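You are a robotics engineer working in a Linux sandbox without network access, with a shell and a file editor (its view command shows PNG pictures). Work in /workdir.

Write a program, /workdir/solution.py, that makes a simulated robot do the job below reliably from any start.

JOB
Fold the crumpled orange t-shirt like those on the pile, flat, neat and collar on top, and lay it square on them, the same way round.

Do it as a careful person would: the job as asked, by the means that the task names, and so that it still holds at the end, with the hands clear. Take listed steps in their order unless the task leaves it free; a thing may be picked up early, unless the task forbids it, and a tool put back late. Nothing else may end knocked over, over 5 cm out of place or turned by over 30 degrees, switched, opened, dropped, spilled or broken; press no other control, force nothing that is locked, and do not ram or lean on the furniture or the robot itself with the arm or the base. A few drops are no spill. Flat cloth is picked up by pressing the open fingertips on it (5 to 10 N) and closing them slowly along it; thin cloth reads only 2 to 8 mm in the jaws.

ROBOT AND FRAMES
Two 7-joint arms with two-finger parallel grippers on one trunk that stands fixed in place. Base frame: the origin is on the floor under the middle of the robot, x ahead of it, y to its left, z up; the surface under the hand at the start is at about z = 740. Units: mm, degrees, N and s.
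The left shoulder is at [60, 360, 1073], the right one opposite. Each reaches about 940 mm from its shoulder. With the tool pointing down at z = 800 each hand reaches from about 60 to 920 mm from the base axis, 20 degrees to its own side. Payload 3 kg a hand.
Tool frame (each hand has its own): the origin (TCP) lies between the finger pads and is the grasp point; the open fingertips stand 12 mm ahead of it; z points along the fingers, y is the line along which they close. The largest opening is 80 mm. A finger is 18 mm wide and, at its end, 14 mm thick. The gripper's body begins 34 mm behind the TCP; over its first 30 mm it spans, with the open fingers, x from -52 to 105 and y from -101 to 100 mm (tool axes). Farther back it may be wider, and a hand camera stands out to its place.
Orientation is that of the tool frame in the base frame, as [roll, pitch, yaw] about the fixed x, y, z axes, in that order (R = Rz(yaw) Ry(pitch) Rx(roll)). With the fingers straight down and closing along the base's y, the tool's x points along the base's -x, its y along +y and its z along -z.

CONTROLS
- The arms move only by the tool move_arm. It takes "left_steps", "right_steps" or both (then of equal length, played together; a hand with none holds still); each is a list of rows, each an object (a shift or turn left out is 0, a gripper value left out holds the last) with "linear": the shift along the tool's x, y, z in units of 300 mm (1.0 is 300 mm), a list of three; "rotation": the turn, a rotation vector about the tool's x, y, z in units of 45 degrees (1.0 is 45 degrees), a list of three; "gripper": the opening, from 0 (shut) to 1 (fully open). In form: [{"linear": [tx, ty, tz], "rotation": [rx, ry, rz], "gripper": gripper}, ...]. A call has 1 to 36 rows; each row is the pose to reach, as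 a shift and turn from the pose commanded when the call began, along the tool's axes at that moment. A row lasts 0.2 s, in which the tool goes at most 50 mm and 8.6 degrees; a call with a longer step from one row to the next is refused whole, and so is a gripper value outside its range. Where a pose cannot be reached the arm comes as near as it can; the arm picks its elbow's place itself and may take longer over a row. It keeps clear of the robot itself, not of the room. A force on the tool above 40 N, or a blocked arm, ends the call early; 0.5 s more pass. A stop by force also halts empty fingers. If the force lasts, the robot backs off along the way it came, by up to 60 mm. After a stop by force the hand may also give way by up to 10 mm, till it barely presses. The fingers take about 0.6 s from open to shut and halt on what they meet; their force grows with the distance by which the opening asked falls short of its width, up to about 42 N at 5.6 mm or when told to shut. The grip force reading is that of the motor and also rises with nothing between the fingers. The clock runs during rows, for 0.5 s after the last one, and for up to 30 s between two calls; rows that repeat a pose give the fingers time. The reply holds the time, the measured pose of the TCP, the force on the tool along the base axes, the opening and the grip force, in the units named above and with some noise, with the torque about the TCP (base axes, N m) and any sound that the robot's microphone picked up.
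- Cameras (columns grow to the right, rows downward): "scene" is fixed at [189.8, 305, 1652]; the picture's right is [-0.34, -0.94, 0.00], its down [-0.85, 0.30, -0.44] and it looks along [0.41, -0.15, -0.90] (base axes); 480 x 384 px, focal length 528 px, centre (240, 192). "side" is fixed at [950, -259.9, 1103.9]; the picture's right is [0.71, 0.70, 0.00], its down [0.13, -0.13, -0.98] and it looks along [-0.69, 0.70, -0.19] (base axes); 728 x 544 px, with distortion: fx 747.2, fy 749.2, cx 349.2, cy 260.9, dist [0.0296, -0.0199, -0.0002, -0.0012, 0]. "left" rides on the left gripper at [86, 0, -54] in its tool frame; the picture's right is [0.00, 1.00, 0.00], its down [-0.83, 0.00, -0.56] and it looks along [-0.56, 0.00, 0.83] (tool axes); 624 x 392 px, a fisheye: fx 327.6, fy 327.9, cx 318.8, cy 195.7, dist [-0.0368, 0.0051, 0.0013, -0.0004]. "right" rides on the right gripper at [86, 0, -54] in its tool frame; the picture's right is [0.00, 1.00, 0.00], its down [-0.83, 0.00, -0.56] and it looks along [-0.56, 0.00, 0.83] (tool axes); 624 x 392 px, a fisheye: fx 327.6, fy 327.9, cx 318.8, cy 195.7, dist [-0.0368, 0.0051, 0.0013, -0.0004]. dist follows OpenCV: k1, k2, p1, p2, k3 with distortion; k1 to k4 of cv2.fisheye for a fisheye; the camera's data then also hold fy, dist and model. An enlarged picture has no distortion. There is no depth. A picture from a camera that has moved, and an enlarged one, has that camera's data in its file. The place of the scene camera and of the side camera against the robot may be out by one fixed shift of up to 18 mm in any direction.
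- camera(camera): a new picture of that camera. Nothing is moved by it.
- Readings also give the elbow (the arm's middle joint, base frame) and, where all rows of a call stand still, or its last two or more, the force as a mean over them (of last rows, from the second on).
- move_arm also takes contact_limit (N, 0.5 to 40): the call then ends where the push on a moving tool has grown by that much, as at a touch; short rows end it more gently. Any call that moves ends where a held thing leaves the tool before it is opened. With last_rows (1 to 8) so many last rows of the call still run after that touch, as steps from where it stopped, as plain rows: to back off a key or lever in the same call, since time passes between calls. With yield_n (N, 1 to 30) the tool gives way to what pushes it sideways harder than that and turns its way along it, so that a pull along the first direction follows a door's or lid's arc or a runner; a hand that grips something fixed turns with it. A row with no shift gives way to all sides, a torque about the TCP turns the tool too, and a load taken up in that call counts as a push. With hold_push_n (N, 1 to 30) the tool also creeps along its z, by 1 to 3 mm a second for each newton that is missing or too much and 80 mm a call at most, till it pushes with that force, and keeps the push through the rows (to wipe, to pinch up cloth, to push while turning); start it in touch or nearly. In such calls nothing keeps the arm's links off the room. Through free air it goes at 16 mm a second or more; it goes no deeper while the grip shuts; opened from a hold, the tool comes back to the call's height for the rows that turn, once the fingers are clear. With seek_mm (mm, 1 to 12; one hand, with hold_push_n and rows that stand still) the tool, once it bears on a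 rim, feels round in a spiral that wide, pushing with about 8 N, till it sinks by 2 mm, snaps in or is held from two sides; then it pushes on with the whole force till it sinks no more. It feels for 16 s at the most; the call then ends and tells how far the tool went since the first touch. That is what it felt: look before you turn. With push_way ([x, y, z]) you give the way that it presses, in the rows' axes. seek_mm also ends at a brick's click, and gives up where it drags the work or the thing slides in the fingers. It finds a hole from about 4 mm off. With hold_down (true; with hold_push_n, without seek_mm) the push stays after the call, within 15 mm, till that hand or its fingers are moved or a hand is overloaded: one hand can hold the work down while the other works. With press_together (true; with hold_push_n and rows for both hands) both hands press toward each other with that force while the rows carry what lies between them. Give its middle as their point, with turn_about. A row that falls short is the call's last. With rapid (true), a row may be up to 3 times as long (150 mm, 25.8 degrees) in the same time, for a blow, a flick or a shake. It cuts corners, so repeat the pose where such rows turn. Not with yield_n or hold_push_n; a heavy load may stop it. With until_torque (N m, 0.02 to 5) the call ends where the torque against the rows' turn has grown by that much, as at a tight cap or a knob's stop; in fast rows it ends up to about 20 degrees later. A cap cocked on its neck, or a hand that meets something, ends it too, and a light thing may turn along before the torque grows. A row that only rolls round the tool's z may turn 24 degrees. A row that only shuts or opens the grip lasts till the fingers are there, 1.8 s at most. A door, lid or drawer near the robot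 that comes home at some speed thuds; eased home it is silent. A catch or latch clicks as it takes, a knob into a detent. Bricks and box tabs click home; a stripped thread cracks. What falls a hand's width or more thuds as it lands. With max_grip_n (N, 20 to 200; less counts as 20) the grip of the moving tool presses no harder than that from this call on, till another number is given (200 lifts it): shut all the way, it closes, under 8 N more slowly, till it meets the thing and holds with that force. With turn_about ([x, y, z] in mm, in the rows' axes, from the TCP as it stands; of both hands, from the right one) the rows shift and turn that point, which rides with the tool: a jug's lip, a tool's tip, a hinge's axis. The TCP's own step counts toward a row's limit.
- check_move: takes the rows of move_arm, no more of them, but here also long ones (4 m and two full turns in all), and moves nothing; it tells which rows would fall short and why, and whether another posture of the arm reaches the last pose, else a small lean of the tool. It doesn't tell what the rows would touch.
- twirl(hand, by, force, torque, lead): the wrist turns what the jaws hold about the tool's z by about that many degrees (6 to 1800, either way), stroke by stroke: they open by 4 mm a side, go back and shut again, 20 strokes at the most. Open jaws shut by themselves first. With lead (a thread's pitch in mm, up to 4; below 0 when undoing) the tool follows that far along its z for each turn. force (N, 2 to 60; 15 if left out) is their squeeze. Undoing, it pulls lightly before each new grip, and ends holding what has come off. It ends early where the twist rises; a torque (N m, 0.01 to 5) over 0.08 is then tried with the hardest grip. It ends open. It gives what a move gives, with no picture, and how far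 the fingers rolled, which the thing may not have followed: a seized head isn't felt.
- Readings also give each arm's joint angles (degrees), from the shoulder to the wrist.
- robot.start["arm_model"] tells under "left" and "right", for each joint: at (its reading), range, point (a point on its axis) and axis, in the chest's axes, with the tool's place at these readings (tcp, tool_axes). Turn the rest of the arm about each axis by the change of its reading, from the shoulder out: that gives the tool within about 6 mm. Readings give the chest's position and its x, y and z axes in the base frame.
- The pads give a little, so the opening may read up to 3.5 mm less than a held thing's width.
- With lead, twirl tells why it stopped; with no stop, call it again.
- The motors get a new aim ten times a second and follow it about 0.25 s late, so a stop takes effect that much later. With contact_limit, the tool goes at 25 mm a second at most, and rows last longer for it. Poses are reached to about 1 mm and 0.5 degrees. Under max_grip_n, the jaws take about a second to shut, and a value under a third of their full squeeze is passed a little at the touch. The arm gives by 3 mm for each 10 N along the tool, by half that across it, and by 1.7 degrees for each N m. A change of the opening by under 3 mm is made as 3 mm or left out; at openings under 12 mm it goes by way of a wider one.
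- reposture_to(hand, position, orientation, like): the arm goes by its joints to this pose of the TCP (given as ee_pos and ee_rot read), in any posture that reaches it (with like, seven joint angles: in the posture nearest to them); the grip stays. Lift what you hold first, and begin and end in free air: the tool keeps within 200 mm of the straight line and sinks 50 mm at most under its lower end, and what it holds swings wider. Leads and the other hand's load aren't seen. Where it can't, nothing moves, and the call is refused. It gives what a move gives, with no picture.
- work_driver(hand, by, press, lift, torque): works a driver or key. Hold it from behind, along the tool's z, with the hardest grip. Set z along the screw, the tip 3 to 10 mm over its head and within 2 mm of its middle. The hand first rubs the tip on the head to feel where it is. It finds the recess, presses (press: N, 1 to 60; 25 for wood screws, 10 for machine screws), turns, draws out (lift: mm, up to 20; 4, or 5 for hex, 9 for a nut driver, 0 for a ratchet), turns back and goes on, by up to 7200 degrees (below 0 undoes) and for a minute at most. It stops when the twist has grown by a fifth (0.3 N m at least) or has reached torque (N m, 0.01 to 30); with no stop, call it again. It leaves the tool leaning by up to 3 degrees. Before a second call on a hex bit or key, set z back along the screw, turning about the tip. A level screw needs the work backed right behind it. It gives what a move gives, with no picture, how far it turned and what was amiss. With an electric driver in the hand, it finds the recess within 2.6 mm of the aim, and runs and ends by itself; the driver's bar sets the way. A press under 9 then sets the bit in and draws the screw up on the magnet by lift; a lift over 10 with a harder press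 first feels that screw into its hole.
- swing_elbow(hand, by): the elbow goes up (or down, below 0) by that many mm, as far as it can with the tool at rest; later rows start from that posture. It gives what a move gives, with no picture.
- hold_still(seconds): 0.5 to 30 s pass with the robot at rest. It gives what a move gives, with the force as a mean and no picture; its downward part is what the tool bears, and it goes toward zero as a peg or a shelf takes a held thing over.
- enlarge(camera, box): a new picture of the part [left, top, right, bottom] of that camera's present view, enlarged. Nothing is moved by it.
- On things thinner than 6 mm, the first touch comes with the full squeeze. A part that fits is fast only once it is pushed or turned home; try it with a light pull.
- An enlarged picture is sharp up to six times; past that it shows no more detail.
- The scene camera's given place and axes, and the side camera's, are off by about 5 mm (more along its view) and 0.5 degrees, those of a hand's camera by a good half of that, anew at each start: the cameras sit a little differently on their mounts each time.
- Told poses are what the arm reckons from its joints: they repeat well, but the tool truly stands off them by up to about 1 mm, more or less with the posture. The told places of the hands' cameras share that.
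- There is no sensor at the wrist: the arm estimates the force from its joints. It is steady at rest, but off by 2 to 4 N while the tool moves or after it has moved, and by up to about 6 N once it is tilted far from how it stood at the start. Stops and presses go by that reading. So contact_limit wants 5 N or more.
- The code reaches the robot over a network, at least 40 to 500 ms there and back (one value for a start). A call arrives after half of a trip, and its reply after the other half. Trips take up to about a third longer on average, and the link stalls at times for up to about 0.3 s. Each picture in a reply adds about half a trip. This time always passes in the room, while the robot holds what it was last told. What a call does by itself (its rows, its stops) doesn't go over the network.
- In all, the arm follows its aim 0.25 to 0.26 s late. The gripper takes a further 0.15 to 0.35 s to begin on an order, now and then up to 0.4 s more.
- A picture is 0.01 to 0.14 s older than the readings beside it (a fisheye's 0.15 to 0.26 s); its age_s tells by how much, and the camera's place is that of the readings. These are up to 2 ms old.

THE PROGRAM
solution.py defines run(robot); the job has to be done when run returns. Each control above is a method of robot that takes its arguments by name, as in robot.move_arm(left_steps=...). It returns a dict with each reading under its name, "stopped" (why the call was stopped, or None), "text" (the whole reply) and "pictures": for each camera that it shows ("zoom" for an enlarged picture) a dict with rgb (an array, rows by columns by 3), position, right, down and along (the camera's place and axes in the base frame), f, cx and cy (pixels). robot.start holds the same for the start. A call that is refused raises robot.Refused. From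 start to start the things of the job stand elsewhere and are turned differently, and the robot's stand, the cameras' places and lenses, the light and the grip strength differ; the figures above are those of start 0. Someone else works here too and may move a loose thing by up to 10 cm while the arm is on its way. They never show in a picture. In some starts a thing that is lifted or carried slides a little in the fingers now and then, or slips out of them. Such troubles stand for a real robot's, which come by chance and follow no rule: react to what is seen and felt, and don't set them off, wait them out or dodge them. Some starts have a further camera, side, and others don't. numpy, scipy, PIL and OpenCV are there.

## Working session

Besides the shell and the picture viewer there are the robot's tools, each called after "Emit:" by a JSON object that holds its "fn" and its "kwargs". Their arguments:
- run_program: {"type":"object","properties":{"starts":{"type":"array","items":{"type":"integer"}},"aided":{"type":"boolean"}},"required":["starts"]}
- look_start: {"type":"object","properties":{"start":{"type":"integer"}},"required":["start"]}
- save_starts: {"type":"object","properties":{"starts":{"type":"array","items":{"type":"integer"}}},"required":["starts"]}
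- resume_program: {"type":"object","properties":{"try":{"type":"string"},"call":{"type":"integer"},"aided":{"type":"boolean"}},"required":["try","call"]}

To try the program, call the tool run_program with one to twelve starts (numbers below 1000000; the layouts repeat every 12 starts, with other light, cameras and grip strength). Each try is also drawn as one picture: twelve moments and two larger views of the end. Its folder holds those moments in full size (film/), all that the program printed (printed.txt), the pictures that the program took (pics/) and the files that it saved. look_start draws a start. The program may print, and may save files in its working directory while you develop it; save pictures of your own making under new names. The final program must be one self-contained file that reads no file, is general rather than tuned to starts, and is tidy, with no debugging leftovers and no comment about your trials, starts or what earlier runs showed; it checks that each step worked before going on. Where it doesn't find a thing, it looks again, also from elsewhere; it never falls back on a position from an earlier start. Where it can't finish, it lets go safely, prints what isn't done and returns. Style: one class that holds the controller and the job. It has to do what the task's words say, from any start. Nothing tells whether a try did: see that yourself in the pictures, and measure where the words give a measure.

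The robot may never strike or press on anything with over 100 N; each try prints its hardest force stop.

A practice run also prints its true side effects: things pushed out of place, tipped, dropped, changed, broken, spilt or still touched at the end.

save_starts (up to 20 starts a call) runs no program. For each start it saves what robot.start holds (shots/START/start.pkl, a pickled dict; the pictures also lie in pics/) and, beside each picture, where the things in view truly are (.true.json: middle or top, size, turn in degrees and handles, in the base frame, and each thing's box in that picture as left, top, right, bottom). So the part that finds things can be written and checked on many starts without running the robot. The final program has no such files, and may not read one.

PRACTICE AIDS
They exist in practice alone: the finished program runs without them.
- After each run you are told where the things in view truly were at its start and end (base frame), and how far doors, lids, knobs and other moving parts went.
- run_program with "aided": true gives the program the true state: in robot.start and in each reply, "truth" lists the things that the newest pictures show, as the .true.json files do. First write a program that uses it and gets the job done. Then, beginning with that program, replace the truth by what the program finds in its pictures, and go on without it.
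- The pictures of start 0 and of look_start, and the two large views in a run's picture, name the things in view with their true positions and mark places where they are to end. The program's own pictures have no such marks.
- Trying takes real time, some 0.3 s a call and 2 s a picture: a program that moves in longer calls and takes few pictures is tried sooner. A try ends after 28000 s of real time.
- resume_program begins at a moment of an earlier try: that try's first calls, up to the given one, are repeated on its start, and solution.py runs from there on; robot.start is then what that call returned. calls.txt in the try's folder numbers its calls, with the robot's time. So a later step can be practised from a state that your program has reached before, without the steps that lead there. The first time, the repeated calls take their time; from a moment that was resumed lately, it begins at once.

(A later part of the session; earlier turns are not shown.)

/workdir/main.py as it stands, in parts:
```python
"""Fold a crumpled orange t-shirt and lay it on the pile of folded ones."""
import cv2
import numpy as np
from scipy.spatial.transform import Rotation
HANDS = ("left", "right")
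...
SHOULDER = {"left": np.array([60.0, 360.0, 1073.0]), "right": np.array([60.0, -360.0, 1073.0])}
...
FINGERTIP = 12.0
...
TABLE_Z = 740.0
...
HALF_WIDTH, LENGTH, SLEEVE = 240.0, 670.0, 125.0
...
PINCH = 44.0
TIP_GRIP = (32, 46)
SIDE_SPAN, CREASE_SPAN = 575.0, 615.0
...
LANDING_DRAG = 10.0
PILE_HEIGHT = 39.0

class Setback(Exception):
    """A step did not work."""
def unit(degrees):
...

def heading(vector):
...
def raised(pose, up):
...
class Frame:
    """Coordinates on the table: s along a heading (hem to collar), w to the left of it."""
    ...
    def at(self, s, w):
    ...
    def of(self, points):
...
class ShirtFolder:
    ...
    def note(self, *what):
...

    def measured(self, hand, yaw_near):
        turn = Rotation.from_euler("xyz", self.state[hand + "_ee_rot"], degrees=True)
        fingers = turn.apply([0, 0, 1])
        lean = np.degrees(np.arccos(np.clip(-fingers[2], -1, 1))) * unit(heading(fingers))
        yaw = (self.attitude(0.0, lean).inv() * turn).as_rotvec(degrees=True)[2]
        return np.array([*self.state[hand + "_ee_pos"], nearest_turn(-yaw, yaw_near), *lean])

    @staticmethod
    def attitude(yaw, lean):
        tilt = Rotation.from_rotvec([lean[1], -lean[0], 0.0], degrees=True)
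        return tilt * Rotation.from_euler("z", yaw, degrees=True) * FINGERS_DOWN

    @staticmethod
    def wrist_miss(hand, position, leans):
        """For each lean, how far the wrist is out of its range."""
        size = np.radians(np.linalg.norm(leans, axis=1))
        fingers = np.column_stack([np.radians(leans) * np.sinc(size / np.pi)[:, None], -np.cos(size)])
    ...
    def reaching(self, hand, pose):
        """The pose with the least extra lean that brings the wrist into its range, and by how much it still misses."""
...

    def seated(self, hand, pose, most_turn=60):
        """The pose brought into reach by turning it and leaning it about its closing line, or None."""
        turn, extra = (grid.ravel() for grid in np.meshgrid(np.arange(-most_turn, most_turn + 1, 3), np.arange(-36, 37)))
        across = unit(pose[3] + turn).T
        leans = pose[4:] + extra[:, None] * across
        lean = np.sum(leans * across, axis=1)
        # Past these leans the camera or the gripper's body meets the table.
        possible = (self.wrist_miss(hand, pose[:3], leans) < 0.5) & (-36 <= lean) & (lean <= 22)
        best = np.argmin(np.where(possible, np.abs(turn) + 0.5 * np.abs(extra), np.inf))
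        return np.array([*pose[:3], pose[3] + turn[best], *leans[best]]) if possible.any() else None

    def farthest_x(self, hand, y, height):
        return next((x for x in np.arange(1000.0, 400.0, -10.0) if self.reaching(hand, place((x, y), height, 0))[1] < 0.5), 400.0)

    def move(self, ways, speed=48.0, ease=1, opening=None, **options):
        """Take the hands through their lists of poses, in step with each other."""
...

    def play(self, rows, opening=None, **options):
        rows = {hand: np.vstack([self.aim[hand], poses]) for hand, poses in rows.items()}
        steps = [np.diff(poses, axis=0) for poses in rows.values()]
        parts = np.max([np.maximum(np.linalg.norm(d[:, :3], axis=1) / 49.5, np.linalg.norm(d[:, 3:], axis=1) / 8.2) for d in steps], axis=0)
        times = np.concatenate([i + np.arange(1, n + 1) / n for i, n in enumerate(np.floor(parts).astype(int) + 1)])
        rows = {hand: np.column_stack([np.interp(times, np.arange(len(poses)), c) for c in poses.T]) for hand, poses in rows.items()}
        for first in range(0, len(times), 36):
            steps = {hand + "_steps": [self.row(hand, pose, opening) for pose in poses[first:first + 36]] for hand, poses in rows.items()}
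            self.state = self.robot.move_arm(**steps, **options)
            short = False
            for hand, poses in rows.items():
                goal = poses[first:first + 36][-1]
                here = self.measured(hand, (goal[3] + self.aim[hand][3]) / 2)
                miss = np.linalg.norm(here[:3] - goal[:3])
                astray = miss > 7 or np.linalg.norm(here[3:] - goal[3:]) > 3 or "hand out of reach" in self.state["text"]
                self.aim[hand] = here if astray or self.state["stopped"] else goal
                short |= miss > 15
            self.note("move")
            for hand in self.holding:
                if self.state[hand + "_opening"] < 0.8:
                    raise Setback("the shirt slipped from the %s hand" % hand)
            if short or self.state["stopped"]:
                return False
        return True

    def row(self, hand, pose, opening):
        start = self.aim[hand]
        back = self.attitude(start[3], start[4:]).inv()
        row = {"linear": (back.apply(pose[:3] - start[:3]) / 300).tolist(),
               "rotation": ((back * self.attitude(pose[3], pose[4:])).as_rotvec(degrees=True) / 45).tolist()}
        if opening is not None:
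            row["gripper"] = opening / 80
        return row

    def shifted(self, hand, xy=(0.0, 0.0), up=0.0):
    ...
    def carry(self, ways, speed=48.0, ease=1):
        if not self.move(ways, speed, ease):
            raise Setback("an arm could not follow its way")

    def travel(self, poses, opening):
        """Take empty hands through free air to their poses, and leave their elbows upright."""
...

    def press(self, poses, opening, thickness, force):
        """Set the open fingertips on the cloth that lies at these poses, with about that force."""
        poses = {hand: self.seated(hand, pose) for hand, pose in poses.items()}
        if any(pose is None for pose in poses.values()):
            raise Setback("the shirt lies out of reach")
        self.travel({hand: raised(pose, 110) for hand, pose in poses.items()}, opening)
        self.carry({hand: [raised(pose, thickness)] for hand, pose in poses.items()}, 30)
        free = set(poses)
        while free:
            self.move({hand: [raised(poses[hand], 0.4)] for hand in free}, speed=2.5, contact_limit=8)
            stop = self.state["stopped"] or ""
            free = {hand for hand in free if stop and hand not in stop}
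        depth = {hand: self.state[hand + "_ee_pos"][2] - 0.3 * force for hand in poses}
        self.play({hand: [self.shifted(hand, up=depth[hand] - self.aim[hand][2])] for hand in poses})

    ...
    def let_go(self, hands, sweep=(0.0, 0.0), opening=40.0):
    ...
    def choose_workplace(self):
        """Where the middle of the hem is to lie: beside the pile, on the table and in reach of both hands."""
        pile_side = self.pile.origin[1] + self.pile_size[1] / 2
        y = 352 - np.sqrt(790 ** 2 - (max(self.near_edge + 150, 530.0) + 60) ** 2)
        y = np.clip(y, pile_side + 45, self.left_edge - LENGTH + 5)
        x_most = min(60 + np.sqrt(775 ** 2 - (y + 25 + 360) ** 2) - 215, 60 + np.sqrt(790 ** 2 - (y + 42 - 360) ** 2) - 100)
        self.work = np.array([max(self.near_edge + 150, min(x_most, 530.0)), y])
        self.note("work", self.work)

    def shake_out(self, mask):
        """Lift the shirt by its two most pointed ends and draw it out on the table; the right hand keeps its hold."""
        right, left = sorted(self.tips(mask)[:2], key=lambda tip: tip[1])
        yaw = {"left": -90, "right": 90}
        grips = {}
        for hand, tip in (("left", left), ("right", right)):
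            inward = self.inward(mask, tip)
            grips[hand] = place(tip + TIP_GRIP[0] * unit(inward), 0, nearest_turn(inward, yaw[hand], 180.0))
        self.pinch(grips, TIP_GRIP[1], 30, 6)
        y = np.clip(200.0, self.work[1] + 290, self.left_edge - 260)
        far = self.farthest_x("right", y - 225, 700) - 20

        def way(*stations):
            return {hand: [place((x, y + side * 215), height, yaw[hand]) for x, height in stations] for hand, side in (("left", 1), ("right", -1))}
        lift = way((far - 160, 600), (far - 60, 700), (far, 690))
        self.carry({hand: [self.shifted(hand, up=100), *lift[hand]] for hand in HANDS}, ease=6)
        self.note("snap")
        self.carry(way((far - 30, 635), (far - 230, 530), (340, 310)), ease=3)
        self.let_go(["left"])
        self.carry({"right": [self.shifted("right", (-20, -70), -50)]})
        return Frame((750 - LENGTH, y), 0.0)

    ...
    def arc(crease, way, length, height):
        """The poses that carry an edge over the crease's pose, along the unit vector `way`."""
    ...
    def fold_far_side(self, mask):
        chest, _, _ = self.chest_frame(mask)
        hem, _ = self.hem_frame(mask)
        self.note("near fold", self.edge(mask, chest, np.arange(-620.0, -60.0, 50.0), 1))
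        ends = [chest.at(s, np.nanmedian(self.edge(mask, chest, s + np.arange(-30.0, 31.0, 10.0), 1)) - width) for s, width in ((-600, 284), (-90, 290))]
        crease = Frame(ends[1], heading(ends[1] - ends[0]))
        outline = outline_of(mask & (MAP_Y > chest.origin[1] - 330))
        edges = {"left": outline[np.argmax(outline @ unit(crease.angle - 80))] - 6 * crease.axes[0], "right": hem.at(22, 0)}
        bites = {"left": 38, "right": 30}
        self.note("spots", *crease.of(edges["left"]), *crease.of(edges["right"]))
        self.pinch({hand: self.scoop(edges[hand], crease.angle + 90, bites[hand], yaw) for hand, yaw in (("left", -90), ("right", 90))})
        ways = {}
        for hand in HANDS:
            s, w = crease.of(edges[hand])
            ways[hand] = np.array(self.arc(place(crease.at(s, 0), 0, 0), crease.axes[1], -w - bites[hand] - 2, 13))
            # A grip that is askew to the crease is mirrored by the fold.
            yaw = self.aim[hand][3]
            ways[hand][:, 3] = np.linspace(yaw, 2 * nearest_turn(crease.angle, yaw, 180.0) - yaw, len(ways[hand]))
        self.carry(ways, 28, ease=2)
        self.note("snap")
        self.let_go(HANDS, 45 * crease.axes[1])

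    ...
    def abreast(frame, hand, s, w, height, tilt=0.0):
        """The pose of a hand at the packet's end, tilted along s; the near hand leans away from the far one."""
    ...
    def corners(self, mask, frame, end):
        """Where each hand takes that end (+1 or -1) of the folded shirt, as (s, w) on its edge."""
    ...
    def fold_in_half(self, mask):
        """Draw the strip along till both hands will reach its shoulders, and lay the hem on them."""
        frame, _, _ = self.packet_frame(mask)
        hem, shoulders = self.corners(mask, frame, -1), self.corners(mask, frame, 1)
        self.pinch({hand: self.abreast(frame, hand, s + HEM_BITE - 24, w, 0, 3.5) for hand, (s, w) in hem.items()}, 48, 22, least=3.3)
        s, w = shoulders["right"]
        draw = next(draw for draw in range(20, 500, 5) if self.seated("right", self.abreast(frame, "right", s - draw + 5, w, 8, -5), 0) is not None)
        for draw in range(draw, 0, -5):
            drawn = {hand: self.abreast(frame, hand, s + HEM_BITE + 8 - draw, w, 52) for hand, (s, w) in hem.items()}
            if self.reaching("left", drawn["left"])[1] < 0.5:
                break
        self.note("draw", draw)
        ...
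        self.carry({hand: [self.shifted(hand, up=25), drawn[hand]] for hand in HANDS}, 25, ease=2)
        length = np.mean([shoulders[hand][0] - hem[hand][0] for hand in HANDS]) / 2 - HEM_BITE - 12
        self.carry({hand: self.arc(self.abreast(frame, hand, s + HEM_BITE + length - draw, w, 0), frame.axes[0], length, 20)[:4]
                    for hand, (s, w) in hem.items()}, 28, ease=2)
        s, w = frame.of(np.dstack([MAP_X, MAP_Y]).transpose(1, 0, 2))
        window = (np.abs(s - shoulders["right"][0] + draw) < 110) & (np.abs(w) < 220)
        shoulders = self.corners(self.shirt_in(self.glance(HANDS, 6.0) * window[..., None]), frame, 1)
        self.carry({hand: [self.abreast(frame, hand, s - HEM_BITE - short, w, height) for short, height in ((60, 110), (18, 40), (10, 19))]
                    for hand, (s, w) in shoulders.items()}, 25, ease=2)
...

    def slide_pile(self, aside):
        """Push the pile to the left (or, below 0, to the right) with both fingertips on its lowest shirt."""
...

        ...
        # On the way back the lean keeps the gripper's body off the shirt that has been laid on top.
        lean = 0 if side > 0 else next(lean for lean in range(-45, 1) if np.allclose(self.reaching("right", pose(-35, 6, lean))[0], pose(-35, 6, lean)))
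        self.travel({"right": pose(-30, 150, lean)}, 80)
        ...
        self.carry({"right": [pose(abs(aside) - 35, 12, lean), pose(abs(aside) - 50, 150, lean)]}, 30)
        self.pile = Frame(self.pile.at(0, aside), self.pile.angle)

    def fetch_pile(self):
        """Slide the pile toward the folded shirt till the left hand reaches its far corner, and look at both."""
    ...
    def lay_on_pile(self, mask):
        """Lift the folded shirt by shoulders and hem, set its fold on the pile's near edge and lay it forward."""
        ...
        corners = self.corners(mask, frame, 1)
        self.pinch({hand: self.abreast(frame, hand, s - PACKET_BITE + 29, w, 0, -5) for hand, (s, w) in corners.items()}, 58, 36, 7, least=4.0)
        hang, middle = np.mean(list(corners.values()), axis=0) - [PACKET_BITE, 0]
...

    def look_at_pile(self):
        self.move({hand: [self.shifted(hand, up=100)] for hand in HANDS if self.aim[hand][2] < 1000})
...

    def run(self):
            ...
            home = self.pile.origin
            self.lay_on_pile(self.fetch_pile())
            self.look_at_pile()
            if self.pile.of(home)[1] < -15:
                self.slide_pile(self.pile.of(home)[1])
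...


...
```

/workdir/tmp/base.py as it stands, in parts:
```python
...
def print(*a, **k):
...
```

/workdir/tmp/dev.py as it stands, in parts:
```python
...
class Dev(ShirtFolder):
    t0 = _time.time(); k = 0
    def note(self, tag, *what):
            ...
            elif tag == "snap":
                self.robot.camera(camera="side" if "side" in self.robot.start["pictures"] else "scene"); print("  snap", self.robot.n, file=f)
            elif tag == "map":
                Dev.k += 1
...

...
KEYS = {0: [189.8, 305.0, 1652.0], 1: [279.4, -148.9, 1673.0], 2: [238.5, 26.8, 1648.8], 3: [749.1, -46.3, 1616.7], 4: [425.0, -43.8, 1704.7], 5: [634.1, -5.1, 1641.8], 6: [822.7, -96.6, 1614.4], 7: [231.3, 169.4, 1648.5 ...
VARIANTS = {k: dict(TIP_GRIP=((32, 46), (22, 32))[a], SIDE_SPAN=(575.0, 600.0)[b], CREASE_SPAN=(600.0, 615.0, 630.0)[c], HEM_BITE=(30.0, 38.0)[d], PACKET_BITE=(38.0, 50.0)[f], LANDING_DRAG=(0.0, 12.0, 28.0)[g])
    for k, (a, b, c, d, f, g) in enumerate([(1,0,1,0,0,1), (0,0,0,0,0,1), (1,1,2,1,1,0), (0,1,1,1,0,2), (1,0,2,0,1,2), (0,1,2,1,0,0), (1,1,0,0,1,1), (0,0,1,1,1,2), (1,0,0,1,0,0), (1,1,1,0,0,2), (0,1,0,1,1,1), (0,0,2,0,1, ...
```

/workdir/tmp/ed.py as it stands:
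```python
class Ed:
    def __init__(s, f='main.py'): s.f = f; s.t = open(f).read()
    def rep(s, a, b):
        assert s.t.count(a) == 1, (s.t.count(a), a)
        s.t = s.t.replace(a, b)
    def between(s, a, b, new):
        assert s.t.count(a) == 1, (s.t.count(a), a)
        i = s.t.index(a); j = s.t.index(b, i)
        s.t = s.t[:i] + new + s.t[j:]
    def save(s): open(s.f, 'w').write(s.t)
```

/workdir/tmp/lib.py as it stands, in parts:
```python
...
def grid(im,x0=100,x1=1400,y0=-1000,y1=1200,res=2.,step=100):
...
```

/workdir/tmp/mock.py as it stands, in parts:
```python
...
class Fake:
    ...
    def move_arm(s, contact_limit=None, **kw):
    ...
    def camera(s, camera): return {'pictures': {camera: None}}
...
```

View /workdir/tmp/c.png

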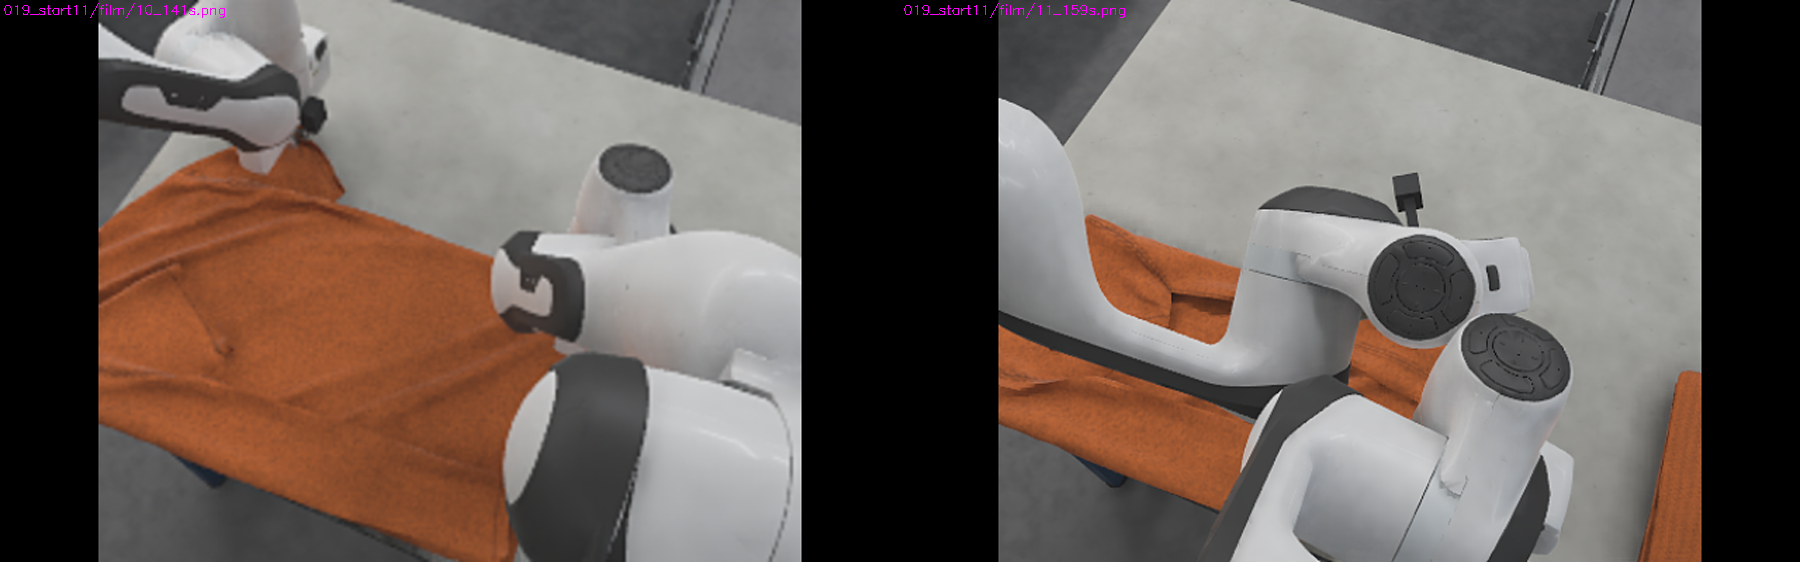

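```bash
cd /workdir && for s in 1 2 5 7 9 10; do echo "== $s"; grep -E "^map [789]" runs/019_start$s/log.txt | sed 's/.*{True/{True/' ; awk '/^map 8/{f=1} f{print}' runs/019_start$s/log.txt | sed -e 's/ l\[.*\] r\[/ r[/' | cut -c1-170 | head -6 | tail -5; done; tail -75 runs/019_start2/full.txt | grep -E "right_|stopp|---"; cat runs/019_start2/printed.txt; tail -3 runs/019_start2/calls.txt | cut -c1-600
```

```text
== 1
{True: ([533.0, -304.0], -88.0), False: ([539.0, -307.0], -91.0)}
{True: ([533.0, -304.0], -88.0), False: ([539.0, -307.0], -91.0)}
map 8 after call 141 827.0 own [[670, -208, 788], [712, -330, 788], [547, -247, 790], [508, -275, 784]] neck [692.0, -292.0, 788.0] cor [[716, -416, 799], [691, -148, 793
  #142 t=300.7 (1902) r[528,-115,902] F[-1,2,-2] o80.1 j[10,110,80,-31]
  #143 t=302.4 (1904) r[528,-119,758] F[1,5,-1] o80.1 j[8,106,70,-23]
  #144 t=305.0 (1914) r[529,-237,761] F[0,3,-1] o80.1 j[3,120,60,-24] !! ['stopped in row 10 (right hand): the force on the tool passed its limit at 40 N (the readings ar
== 2
{True: ([530.0, -297.0], -88.0), False: ([536.0, -300.0], -90.0)}
{True: ([530.0, -297.0], -88.0), False: ([536.0, -300.0], -90.0)}
map 8 after call 109 830.0 own [[675, -215, 800], [658, -321, 791], [502, -291, 796], [496, -263, 784]] neck [664.0, -283.0, 796.0] cor [[692, -411, 790], [682, -142, 781
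  #110 t=277.0 (1676) r[531,-108,899] F[0,-3,-1] o79.5 j[-13,109,75,-36]
  #111 t=278.8 (1677) r[531,-112,756] F[0,-1,2] o79.5 j[-11,106,63,-30]
  #112 t=281.8 (1695) r[533,-243,760] F[-1,-1,0] o79.5 j[-18,121,52,-33] !! ['stopped in row 11 (right hand): the force on the tool passed its limit at 40 N (the readings
== 5
{True: ([634.0, -165.0], -88.0), False: ([640.0, -168.0], -91.0)}
{True: ([634.0, -165.0], -88.0), False: ([640.0, -168.0], -91.0)}
map 8 after call 128 837.0 own [[753, -62, 813], [770, -233, 814], [626, -150, 784], [383, -209, 645]] neck [655.0, -314.0, 811.0] cor [[801, -303, 781], [771, -10, 790],
  #129 t=289.6 (1837) r[635,21,902] F[1,1,2] o80.1 j[15,56,99,-39]
  #130 t=291.3 (1838) r[635,16,759] F[1,0,2] o80.1 j[12,51,91,-36]
  #131 t=294.4 (1856) r[638,-138,762] F[0,1,1] o80.1 j[12,88,73,-32] !! ['stopped in row 13 (right hand): the force on the tool passed its limit at 40 N (the readings are
== 7
{True: ([480.0, -342.0], -88.0), False: ([486.0, -348.0], -91.0)}
{True: ([480.0, -342.0], -88.0), False: ([486.0, -348.0], -91.0)}
{True: ([478.0, -384.0], -89.0), False: ([485.0, -387.0], -92.0)}
  #110 t=275.9 (1701) r[476,-154,902] F[-1,2,-2] o80.1 j[-8,125,72,-31]
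  #111 t=277.8 (1702) r[478,-160,757] F[-2,2,-1] o80.1 j[-8,121,58,-23]
  #112 t=280.0 (1711) r[479,-233,759] F[-2,7,6] o80.1 j[-12,129,52,-24]
  snap 113
  #114 t=282.8 (1725) r[477,-185,901] F[-2,1,-2] o80.1 j[-8,129,70,-32]
== 9
{True: ([479.0, -343.0], -88.0), False: ([484.0, -346.0], -90.0)}
{True: ([479.0, -343.0], -88.0), False: ([484.0, -346.0], -90.0)}
{True: ([477.0, -392.0], -89.0), False: ([484.0, -394.0], -91.0)}
  #109 t=251.0 (1540) r[481,-160,901] F[-1,-1,4] o79.9 j[-5,125,72,-31]
  #110 t=252.7 (1541) r[482,-165,757] F[-2,-2,4] o79.9 j[-5,121,59,-23]
  #111 t=254.7 (1552) r[483,-241,759] F[-1,2,10] o79.9 j[-9,129,53,-24]
  snap 112
  #113 t=257.1 (1561) r[482,-193,900] F[-1,-1,2] o79.9 j[-5,129,70,-32]
== 10
{True: ([480.0, -94.0], -89.0), False: ([490.0, -147.0], -91.0)}
{True: ([501.0, -345.0], -88.0), False: ([490.0, -147.0], -91.0)}
map 8 after call 102 837.0 own [[581, -365, 796], [364, -369, 788], [411, -175, 805], [441, 90, 741]] neck [356.0, -240.0, 832.0] cor [[618, -396, 769], [486, 88, 742], [
  #103 t=239.0 (1629) r[813,-236,1063] F[-1,0,0] o79.6 j[-24,48,86,103]
  #104 t=240.6 (1630) r[814,-237,863] F[-1,1,1] o79.6 j[-22,54,73,110]
  #106 t=242.5 (1633) r[813,-236,1062] F[-1,0,0] o79.6 j[-24,48,86,104]
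right_contact_force: [0.6, -0.7, -0.2]
right_moment: [-0.07, 0.21, -0.18]
right_opening: 79.5
right_gripper_force: 0.0
right_joint angles: [33.9, -10.2, -23.6, 94.6, -1.1, 109.5, 11.0]
right_elbow: [94.2, -377.0, 1397.1]
--- #110 move_arm {'right_steps': 14} 
right_ee_pos: [531.1, -108.5, 898.9]
right_ee_rot: [-179.2, -44.8, -90.1]
right_contact_force: [0.3, -2.6, -0.7]
right_moment: [-0.15, 0.14, -0.08]
right_opening: 79.5
right_gripper_force: 0.0
right_joint angles: [51.3, 27.7, -13.2, 109.4, -29.2, 75.4, -36.5]
right_elbow: [211.0, -202.1, 1314.9]
--- #111 move_arm {'right_steps': 5} 
right_ee_pos: [531.1, -112.3, 755.5]
right_ee_rot: [-179.1, -44.7, -90.3]
right_contact_force: [0.3, -0.6, 1.8]
right_moment: [-0.01, 0.38, -0.16]
right_opening: 79.5
right_gripper_force: 0.0
right_joint angles: [48.6, 44.3, -11.4, 106.1, -29.5, 63.4, -30.4]
right_elbow: [255.9, -162.1, 1243.1]
--- #112 move_arm {'right_steps': 13} 
right_ee_pos: [532.6, -243.4, 759.8]
right_ee_rot: [179.0, -45.1, -89.4]
right_contact_force: [-0.6, -1.0, -0.3]
right_moment: [0.07, 0.26, -0.07]
right_opening: 79.5
right_gripper_force: 0.0
right_joint angles: [43.8, 37.6, -18.4, 121.4, -36.4, 52.1, -33.1]
right_elbow: [262.1, -202.9, 1276.0]
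stopped in row 11 (right hand): the force on the tool passed its limit at 40 N (the readings are from after the stop); the commanded pose is now the measured one
Not done: an arm could not follow its way
110 277.0 s move_arm
111 278.8 s move_arm
112 281.8 s move_arm
```

```bash
cd /workdir && cp main.py tmp/main_v4.py && cat > tmp/e1.py <<'EOF'
import sys; sys.path.insert(0,'tmp')
from ed import Ed
e=Ed()
e.between('TIP_GRIP = (32, 46)','PILE_HEIGHT = 39.0','''SIDE_SPAN, CREASE_SPAN = 600.0, 618.0
HEM_BITE, PACKET_BITE = 38.0, 46.0
HEM_SWEEP, PACKET_SWEEP = 1.0, 1.0
LANDING, TUG_OPENING, TUG_HEIGHT = 50.0, 32.0, 35.0
''')
e.between('    def seated(self','    def farthest_x','''    def seated(self, hand, pose, most_turn=60):
        """The pose brought into reach by turning it and leaning it about its closing line, or None."""
        turn, extra = (grid.ravel() for grid in np.meshgrid(np.arange(-most_turn, most_turn + 1, 3), np.arange(-36, 37)))
        across = unit(pose[3] + turn).T
        leans = pose[4:] + extra[:, None] * across
        lean = np.sum(leans * across, axis=1)
        aside = np.abs(extra * (across @ unit(heading(pose[:3] - SHOULDER[hand]) + 90)))
        # Past these leans the camera or the gripper's body meets the table.
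        possible = (self.wrist_miss(hand, pose[:3], leans) < 0.5) & (-36 <= lean) & (lean <= 22)
        best = np.argmin(np.where(possible, np.abs(turn) + 0.5 * np.abs(extra) + 4 * np.maximum(aside - 5, 0), np.inf))
        return np.array([*pose[:3], pose[3] + turn[best], *leans[best]]) if possible.any() else None

''')
e.between('    def play(self','    def row(self','''    def play(self, rows, opening=None, jolts=0, **options):
        """Run the rows; a number of passing jolts that stop the arm on the way is put up with."""
        rows = {hand: np.vstack([self.aim[hand], poses]) for hand, poses in rows.items()}
        steps = [np.diff(poses, axis=0) for poses in rows.values()]
        parts = np.max([np.maximum(np.linalg.norm(d[:, :3], axis=1) / 49.5, np.linalg.norm(d[:, 3:], axis=1) / 8.2) for d in steps], axis=0)
        times = np.concatenate([i + np.arange(1, n + 1) / n for i, n in enumerate(np.floor(parts).astype(int) + 1)])
        rows = {hand: np.column_stack([np.interp(times, np.arange(len(poses)), c) for c in poses.T]) for hand, poses in rows.items()}
        openings = np.broadcast_to(opening, len(parts))[np.ceil(times).astype(int) - 1]
        for first in range(0, len(times), 36):
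            steps = {hand + "_steps": [self.row(hand, *row) for row in zip(poses[first:first + 36], openings[first:])] for hand, poses in rows.items()}
            self.state = self.robot.move_arm(**steps, **options)
            short = False
            for hand, poses in rows.items():
                goal = poses[first:first + 36][-1]
                here = self.measured(hand, (goal[3] + self.aim[hand][3]) / 2)
                miss = np.linalg.norm(here[:3] - goal[:3])
                astray = miss > 7 or np.linalg.norm(here[3:] - goal[3:]) > 3 or "hand out of reach" in self.state["text"]
                self.aim[hand] = here if astray or self.state["stopped"] else goal
                short |= miss > 15
            self.note("move")
            for hand in self.holding:
                if self.state[hand + "_opening"] < 0.8:
                    raise Setback("the shirt slipped from the %s hand" % hand)
            jolt = re.search(r"row (\\d+).*force", self.state["stopped"] or "")
            if jolt and jolts and max(np.linalg.norm(self.state[hand + "_contact_force"]) for hand in rows) < 14:
                rest = min(first + int(jolt[1]), len(times)) - 1
                return self.play({hand: poses[rest:] for hand, poses in rows.items()}, openings[rest:], jolts - 1, **options)
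            if short or self.state["stopped"]:
                return False
        return True

''')
e.rep('import cv2\n','import re\n\nimport cv2\n')
e.rep('row["gripper"] = opening / 80','row["gripper"] = float(opening) / 80')
e.rep('if not self.move(ways, speed, ease):','if not self.move(ways, speed, ease, jolts=2):')
e.between('    def press(self','    @staticmethod\n    def scoop','''    def press(self, poses, opening, thickness, force, scooping):
        """Set the open fingertips on the cloth that lies at these poses, with about that force."""
        poses = {hand: self.seated(hand, pose) for hand, pose in poses.items()}
        if any(pose is None for pose in poses.values()):
            raise Setback("the shirt lies out of reach")
        self.travel({hand: raised(pose, thickness + 60) for hand, pose in poses.items()}, opening)
        self.carry({hand: [raised(pose, thickness)] for hand, pose in poses.items()}, 30)
        free = set(poses)
        while free:
            self.move({hand: [raised(poses[hand], 0.4)] for hand in free}, speed=2.5, contact_limit=8)
            stop = self.state["stopped"] or ""
            free = {hand for hand in free if stop and hand not in stop}
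        rows = {hand: self.shifted(hand, up=self.state[hand + "_ee_pos"][2] - 0.3 * force - self.aim[hand][2]) for hand in poses}
        for hand in poses if scooping else ():
            # While the inner finger bears on the cloth, the outer one dips to just above the table.
            tips = Rotation.from_euler("xyz", self.state[hand + "_ee_rot"], degrees=True).apply(
                [[x, y * (opening / 2 + 14), FINGERTIP] for x in (-9, 9) for y in (-1, 1)])
            gap = self.state[hand + "_ee_pos"][2] + tips[tips[:, :2] @ self.closing(hand) < 0, 2].min() - TABLE_Z
            dip = np.clip((gap - 2.2) / (opening + 14), -0.03, 0.18)
            self.note("dip", hand, gap)
            rows[hand] += [0, 0, -dip * opening / 2, 0, *np.degrees(dip) * self.closing(hand)]
        self.play({hand: [row] for hand, row in rows.items()})

    def closing(self, hand):
        """The way along the hand's closing line that leads into the shirt."""
        line = unit(self.aim[hand][3] + 90)
        return line * np.sign(line @ (self.middle - self.aim[hand][:2]))

    def pinch(self, grips, opening=PINCH, thickness=12.0, force=9.0, least=1.0, sweep=0.0):
        """Gather the cloth between the fingers; a hand that catches too little tries again farther in."""
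        for _ in range(3):
            self.press(grips, opening, thickness, force, sweep > 0)
            if sweep:
                shifts = sweep * (opening / 2 - 4) * np.array([0, 0.1, 0.3, 0.5, 0.7, 0.9, 1])
                self.play({hand: [self.shifted(hand, shift * self.closing(hand)) for shift in shifts] for hand in grips},
                          opening * np.array([0.85, 0.7, 0.55, 0.4, 0.28, 0, 0]), jolts=1)
            else:
                self.play({hand: [self.aim[hand]] for hand in grips}, opening / 2)
            self.play({hand: [self.aim[hand]] for hand in grips}, 0.0, jolts=2)
            self.holding |= {hand for hand in grips if self.state[hand + "_opening"] >= least}
            grips = {hand: pose + [*14 * unit(heading(self.middle - pose[:2])), 0, 0, 0, 0]
                     for hand, pose in grips.items() if hand not in self.holding}
            if not grips:
                return
            self.move({hand: [self.shifted(hand, up=4)] for hand in grips})
            self.let_go(grips)
        raise Setback("a hand could not catch the cloth")

''')
e.between('        y = np.clip(y, pile_side + 45','        self.work =','''        y = np.clip(y, pile_side + 110, self.left_edge - LENGTH + 5)
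        x_most = 60 + np.sqrt(775 ** 2 - (y + 25 + 360) ** 2) - 215
''')
e.rep('tip + TIP_GRIP[0] * unit','tip + 22 * unit')
e.rep('self.pinch(grips, TIP_GRIP[1], 30, 6)','self.pinch(grips, 32, 40, 6)')
e.rep('((-600, 284), (-90, 290))','((-600, 274), (-90, 282))')
e.between('        self.pinch({hand: self.abreast(frame, hand, s + HEM_BITE - 24','        length = np.mean([shoulders','''        self.pinch({hand: self.abreast(frame, hand, s + HEM_BITE / 2 - 5, w, 0) for hand, (s, w) in hem.items()}, HEM_BITE + 10, 22, 6, 3.3, HEM_SWEEP)
        askew = {hand: self.aim[hand][3] - self.abreast(frame, hand, 0, 0, 0)[3] for hand in HANDS}
        s, w = shoulders["right"]
        draw = next(draw for draw in range(15, 500, 5) if self.seated("right", self.abreast(frame, "right", s - draw + 5, w, 8, -7), 0) is not None)
        # Near the pile the hem is drawn upward, so that it stays clear of it.
        height = np.interp(frame.of(self.pile.at(0, self.pile_size[1] / 2))[0] - hem["right"][0] + draw, [-80, 0, 100, 260], [50, 100, 150, 230])
        sag = np.interp(height, [50, 110, 150, 230], [8, 28, 46, 90])
        drawn = {hand: self.abreast(frame, hand, s + HEM_BITE + sag - draw, w, height) + [0, 0, 0, askew[hand], 0, 0] for hand, (s, w) in hem.items()}
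        self.note("draw", draw, height, self.reaching("left", drawn["left"])[1])
        drawn["right"][4] += 12
        self.carry({hand: [(self.aim[hand] + drawn[hand]) / 2 + [*frame.axes[0] * (sag + draw / 2) / 2, 0.35 * height, 0, 0, 0], drawn[hand]] for hand in HANDS}, 25, ease=2)
        self.note("snap")
''')
e.between('        self.carry({hand: self.arc(self.abreast(frame, hand, s + HEM_BITE + length','        s, w = frame.of(np.dstack','''        ways = {hand: np.array(self.arc(self.abreast(frame, hand, s + HEM_BITE + length - draw, w, 0), frame.axes[0], length, 20)[:4]) for hand, (s, w) in hem.items()}
        for hand, way in ways.items():
            way[:, 3] += askew[hand] * np.array([0.7, 0.3, 0, -0.4])
        self.carry({hand: way[int(height > 140):] for hand, way in ways.items()}, 28, ease=2)
''')
e.between('        self.carry({hand: [self.abreast(frame, hand, s - HEM_BITE - short','    def slide_pile','''        self.carry({hand: [self.abreast(frame, hand, s - HEM_BITE - short, w, height) - [0, 0, 0, askew[hand], 0, 0] for short, height in ((55, 110), (10, 40), (2, 19))]
                    for hand, (s, w) in shoulders.items()}, 25, ease=2)
        self.note("snap")
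        self.let_go(HANDS, 48 * frame.axes[0])

''')
e.between('        lean = 0 if side > 0 else','        self.pile = Frame(self.pile.at(0, aside)','''        lean = 0 if side > 0 else next(lean for lean in range(-40, 1) if np.allclose(self.reaching("right", pose(-35, 6, lean))[0], pose(-35, 6, lean)))
        height = 6 if side > 0 else 9
        self.travel({"right": pose(-30, 150, lean)}, 80)
        self.carry({"right": [pose(-25, height, lean)]}, 30, ease=2)
        self.carry({"right": [pose(abs(aside), height, lean)]}, 14, ease=3)
        self.note("snap")
        self.carry({"right": [pose(abs(aside) - 35, 14, lean), pose(abs(aside) - 50, 150, lean)]}, 30)
''')
e.between('        self.pinch({hand: self.abreast(frame, hand, s - PACKET_BITE + 29','    def look_at_pile','''        self.pinch({hand: self.abreast(frame, hand, s - PACKET_BITE / 2 + 5, w, 0, -4) for hand, (s, w) in corners.items()}, PACKET_BITE + 10, 36, 6, 3.0, PACKET_SWEEP)
        hang, middle = np.mean(list(corners.values()), axis=0) - [PACKET_BITE, 0]
        frame = Frame(frame.at(0, middle), frame.angle)
        goal = Frame(self.pile.at(0, 2), self.pile.angle + 180)
        turning = [Frame(frame.at(0.2 * hang, 0), angle) for angle in np.linspace(frame.angle, goal.angle, 6)]
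        ws = {hand: 1.02 * (corners[hand][1] - middle) for hand in HANDS}
        self.carry({hand: [self.abreast(frame, hand, hang - 5, w, 50), self.abreast(frame, hand, 0.85 * hang, w, 0.4 * hang)] for hand, w in ws.items()}, 32, ease=2)
        self.note("hands")
        lift, lay = {}, {}
        for hand, w in ws.items():
            lift[hand] = [self.abreast(frame, hand, 0.6 * hang, w, 0.68 * hang), *[self.abreast(turned, hand, 0, w, hang + 60) for turned in turning],
                          self.abreast(goal, hand, hang - LANDING, w - 150, PILE_HEIGHT + hang + 50), self.abreast(goal, hand, hang - LANDING, w, PILE_HEIGHT + hang + 40)]
            lay[hand] = [self.abreast(goal, hand, (1 - along) * hang - LANDING, w, PILE_HEIGHT + up * hang)
                         for along, up in ((0.02, 0.98), (0.22, 0.875), (0.54, 0.64), (0.77, 0.41), (0.94, 0.19), (1, 0.075))]
        self.carry(lift, 32, ease=4)
        self.note("snap")
        self.carry(lay, 25, ease=2)
        self.note("snap")
        self.let_go(HANDS, -48 * goal.axes[0])
        return ws

    def draw_out_chest(self, ws):
        goal = Frame(self.pile.at(0, 2), self.pile.angle + 180)
        self.middle = self.pile.at(-100, 0)
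        self.pinch({hand: self.abreast(goal, hand, 4 - LANDING, 0.97 * w, PILE_HEIGHT) for hand, w in ws.items()}, TUG_OPENING, 36, 5, 2.0)
        self.carry({hand: [self.abreast(goal, hand, s, 0.99 * w, PILE_HEIGHT + height) for s, height in ((-LANDING - 5, 18 + TUG_HEIGHT), (-115, 18 + TUG_HEIGHT), (-126, 12))]
                    for hand, w in ws.items()}, 16, ease=2)
        self.note("snap")
        self.note("hands")
        self.let_go(HANDS, -20 * goal.axes[0])

''')
e.rep('''            self.lay_on_pile(self.fetch_pile())
            self.look_at_pile()
''','''            ws = self.lay_on_pile(self.fetch_pile())
            self.look_at_pile()
            self.draw_out_chest(ws)
            self.look_at_pile()
''')
e.save()
d=Ed('tmp/dev.py')
d.rep('''            elif tag == "map":''','''            elif tag == "hands":
                cv2.imwrite(f"hands{Dev.k:02d}.png", np.hstack([self.robot.camera(camera=h)["pictures"][h]["rgb"][:, :, ::-1] for h in HANDS]))
            elif tag == "map":''')
d.rep('''self.robot.camera(camera="side" if "side" in self.robot.start["pictures"] else "scene"); print("  snap", self.robot.n, file=f)''',
'''c = "side" if "side" in self.robot.start["pictures"] else "scene"; Dev.sn[Dev.k] = Dev.sn.get(Dev.k, 0) + 1
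                cv2.imwrite(f"snap{Dev.k:02d}_{Dev.sn[Dev.k]}.png", self.robot.camera(camera=c)["pictures"][c]["rgb"][:, :, ::-1])''')
d.rep('t0 = _time.time(); k = 0','t0 = _time.time(); k = 0; sn = {}')
d.t=d.t[:d.t.index('VARIANTS = {k')]+'''VARIANTS = {k: dict(HEM_SWEEP=(0.4, 1.0)[a], PACKET_SWEEP=(0.5, 1.0)[b], PACKET_BITE=(44.0, 54.0)[c], TUG_OPENING=(28.0, 40.0)[d], TUG_HEIGHT=(20.0, 45.0)[f])
    for k, (a, b, c, d, f) in enumerate([(1,1,0,0,0), (0,0,1,1,1), (1,1,0,1,0), (0,1,1,0,1), (1,0,0,1,1), (0,1,0,0,1), (1,0,1,0,0), (0,0,1,1,0), (1,1,1,1,1), (1,1,0,0,1), (0,1,0,1,0), (1,0,1,0,1)])}
'''
d.save()
EOF
python tmp/e1.py && cat main.py tmp/dev.py > solution.py && cat tmp/mock.py && for s in 0 2 8 11; do python tmp/mock.py 019 $s | tail -12; done
```

```text
# dry run of main.py on recorded maps: python tmp/mock.py RUN start [v]
import sys, pickle, cv2, numpy as np
sys.path.insert(0, '.')
import main; from main import *
run_, st = sys.argv[1], int(sys.argv[2]); V = len(sys.argv) > 3
np.set_printoptions(precision=0, suppress=True, legacy="1.25", linewidth=200)
class Fake:
    class Refused(Exception): pass
    def __init__(s):
        s.start = pickle.load(open(f'shots/{st}/start.pkl', 'rb')); s.s = dict(s.start); s.s['text'] = ''; s.s['stopped'] = None; s.t = 0
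    def move_arm(s, contact_limit=None, **kw):
        s.s = dict(s.s); n = 0
        for h in HANDS:
            rows = kw.get(h + '_steps')
            if not rows: continue
            n = len(rows); assert n <= 36
            R = Rotation.from_euler('xyz', s.s[h + '_ee_rot'], degrees=True); p = np.array(s.s[h + '_ee_pos']); lp, lR = p, R
            for r in rows:
                q = p + R.apply(np.array(r['linear']) * 300); Q = R * Rotation.from_rotvec(np.array(r['rotation']) * 45, degrees=True)
                assert np.linalg.norm(q - lp) <= 50 and np.degrees((lR.inv() * Q).magnitude()) <= 8.6
                low = (q + Q.apply([(105, 0, -34), (-52, 0, -34), (25, 100, -34), (25, -100, -34), (-25, 100, -34), (-25, -100, -34)]))[:, 2].min() - 740
                if low < 4: print('   LOW', h, q, round(low))
                lp, lR = q, Q
            s.s[h + '_ee_pos'] = q.tolist(); s.s[h + '_ee_rot'] = Q.as_euler('xyz', degrees=True).tolist()
            if 'gripper' in r: s.s[h + '_opening'] = max(r['gripper'] * 80, 6)
        s.t += n * .2 + .8; s.s['time'] = s.t
        return s.s
    def camera(s, camera): return {'pictures': {camera: None}}
def load(k): return cv2.imread(f'runs/{run_}_start{st}/map{k:02d}.png', -1)
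class M(ShirtFolder):
    k = 0
    def note(s, tag, *w):
        if tag == 'draw': s.draw = w[0]
        if tag == 'move':
            miss = [round(s.reaching(h, s.aim[h])[1]) for h in HANDS]
            if V or max(miss) > 0: print('  ', *[s.aim[h] for h in HANDS], miss, round(s.robot.t))
        elif tag not in ('map', 'snap'): print(tag, *[round(x, 1) if isinstance(x, float) else x for x in w])
    def glance(s, hands, height):
        s.k += 1
        if s.k <= 5: s.col = load(s.k)[..., 2::-1].astype(np.float32)
        else:
            m = np.roll(load(5)[..., 3] == 255, s.draw // 2, axis=1)
            m &= MAP_Y > MAP_Y[m].max() - 355
            a, b = s.pile.of(np.dstack([MAP_X, MAP_Y]).transpose(1, 0, 2))
            m = (m if s.k < 8 else False) | ((abs(a) < 178) & (abs(b) < 141))
            s.col = np.where(m[..., None], np.float32([200, 100, 50]), np.float32([200, 200, 200]))
        return s.col
    def merged(s, h): return s.col
M(Fake()).run()
near fold [108. 111. 115. 120. 125. 129. 132. 133. 135. 138. 140. 145.]
spots -89.0 -212.9 -566.6 -88.4
packet [469.  86.] 91.4 676.0 291.8 -0.6
corners [ -14. -117.] [  6. 117.]
corners [ 639. -119.] [657. 116.]
dip left 0.4
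dip right -1.5
draw 375 230.0 0.0
corners [ 265. -110.] [283. 125.]
aside -27.5
pile [482.  76.] -90.0 (624.0, 352.0)
Not done: the shirt is not in view
dip right -1.5
draw 145 104.0 0.0
corners [ 503. -117.] [517. 121.]
aside 155
pile [ 529. -292.] 0.0 (354.0, 280.0)
packet [534.  18.] 91.7 353.0 289.9 0.4
corners [ 322. -122.] [335. 117.]
dip left -2.5
dip right -4.4
hands
hands
end
dip right -1.5
draw 265 207.6 0.0
corners [ 371. -104.] [391. 122.]
aside 86.8
pile [ 632. -158.] 0.0 (352.0, 280.0)
packet [568.  -3.] 91.8 351.0 290.9 -4.4
corners [ 320. -114.] [339. 113.]
dip left -2.5
dip right -4.4
hands
hands
end
dip right -0.6
draw 15 50.0 0.0
corners [ 614. -120.] [641. 114.]
aside 360
pile [ 531. -285.] 0.0 (354.0, 278.0)
packet [456.  15.] 91.4 357.0 288.1 1.3
corners [ 319. -118.] [340. 116.]
dip left -2.5
dip right -4.4
hands
hands
end
```

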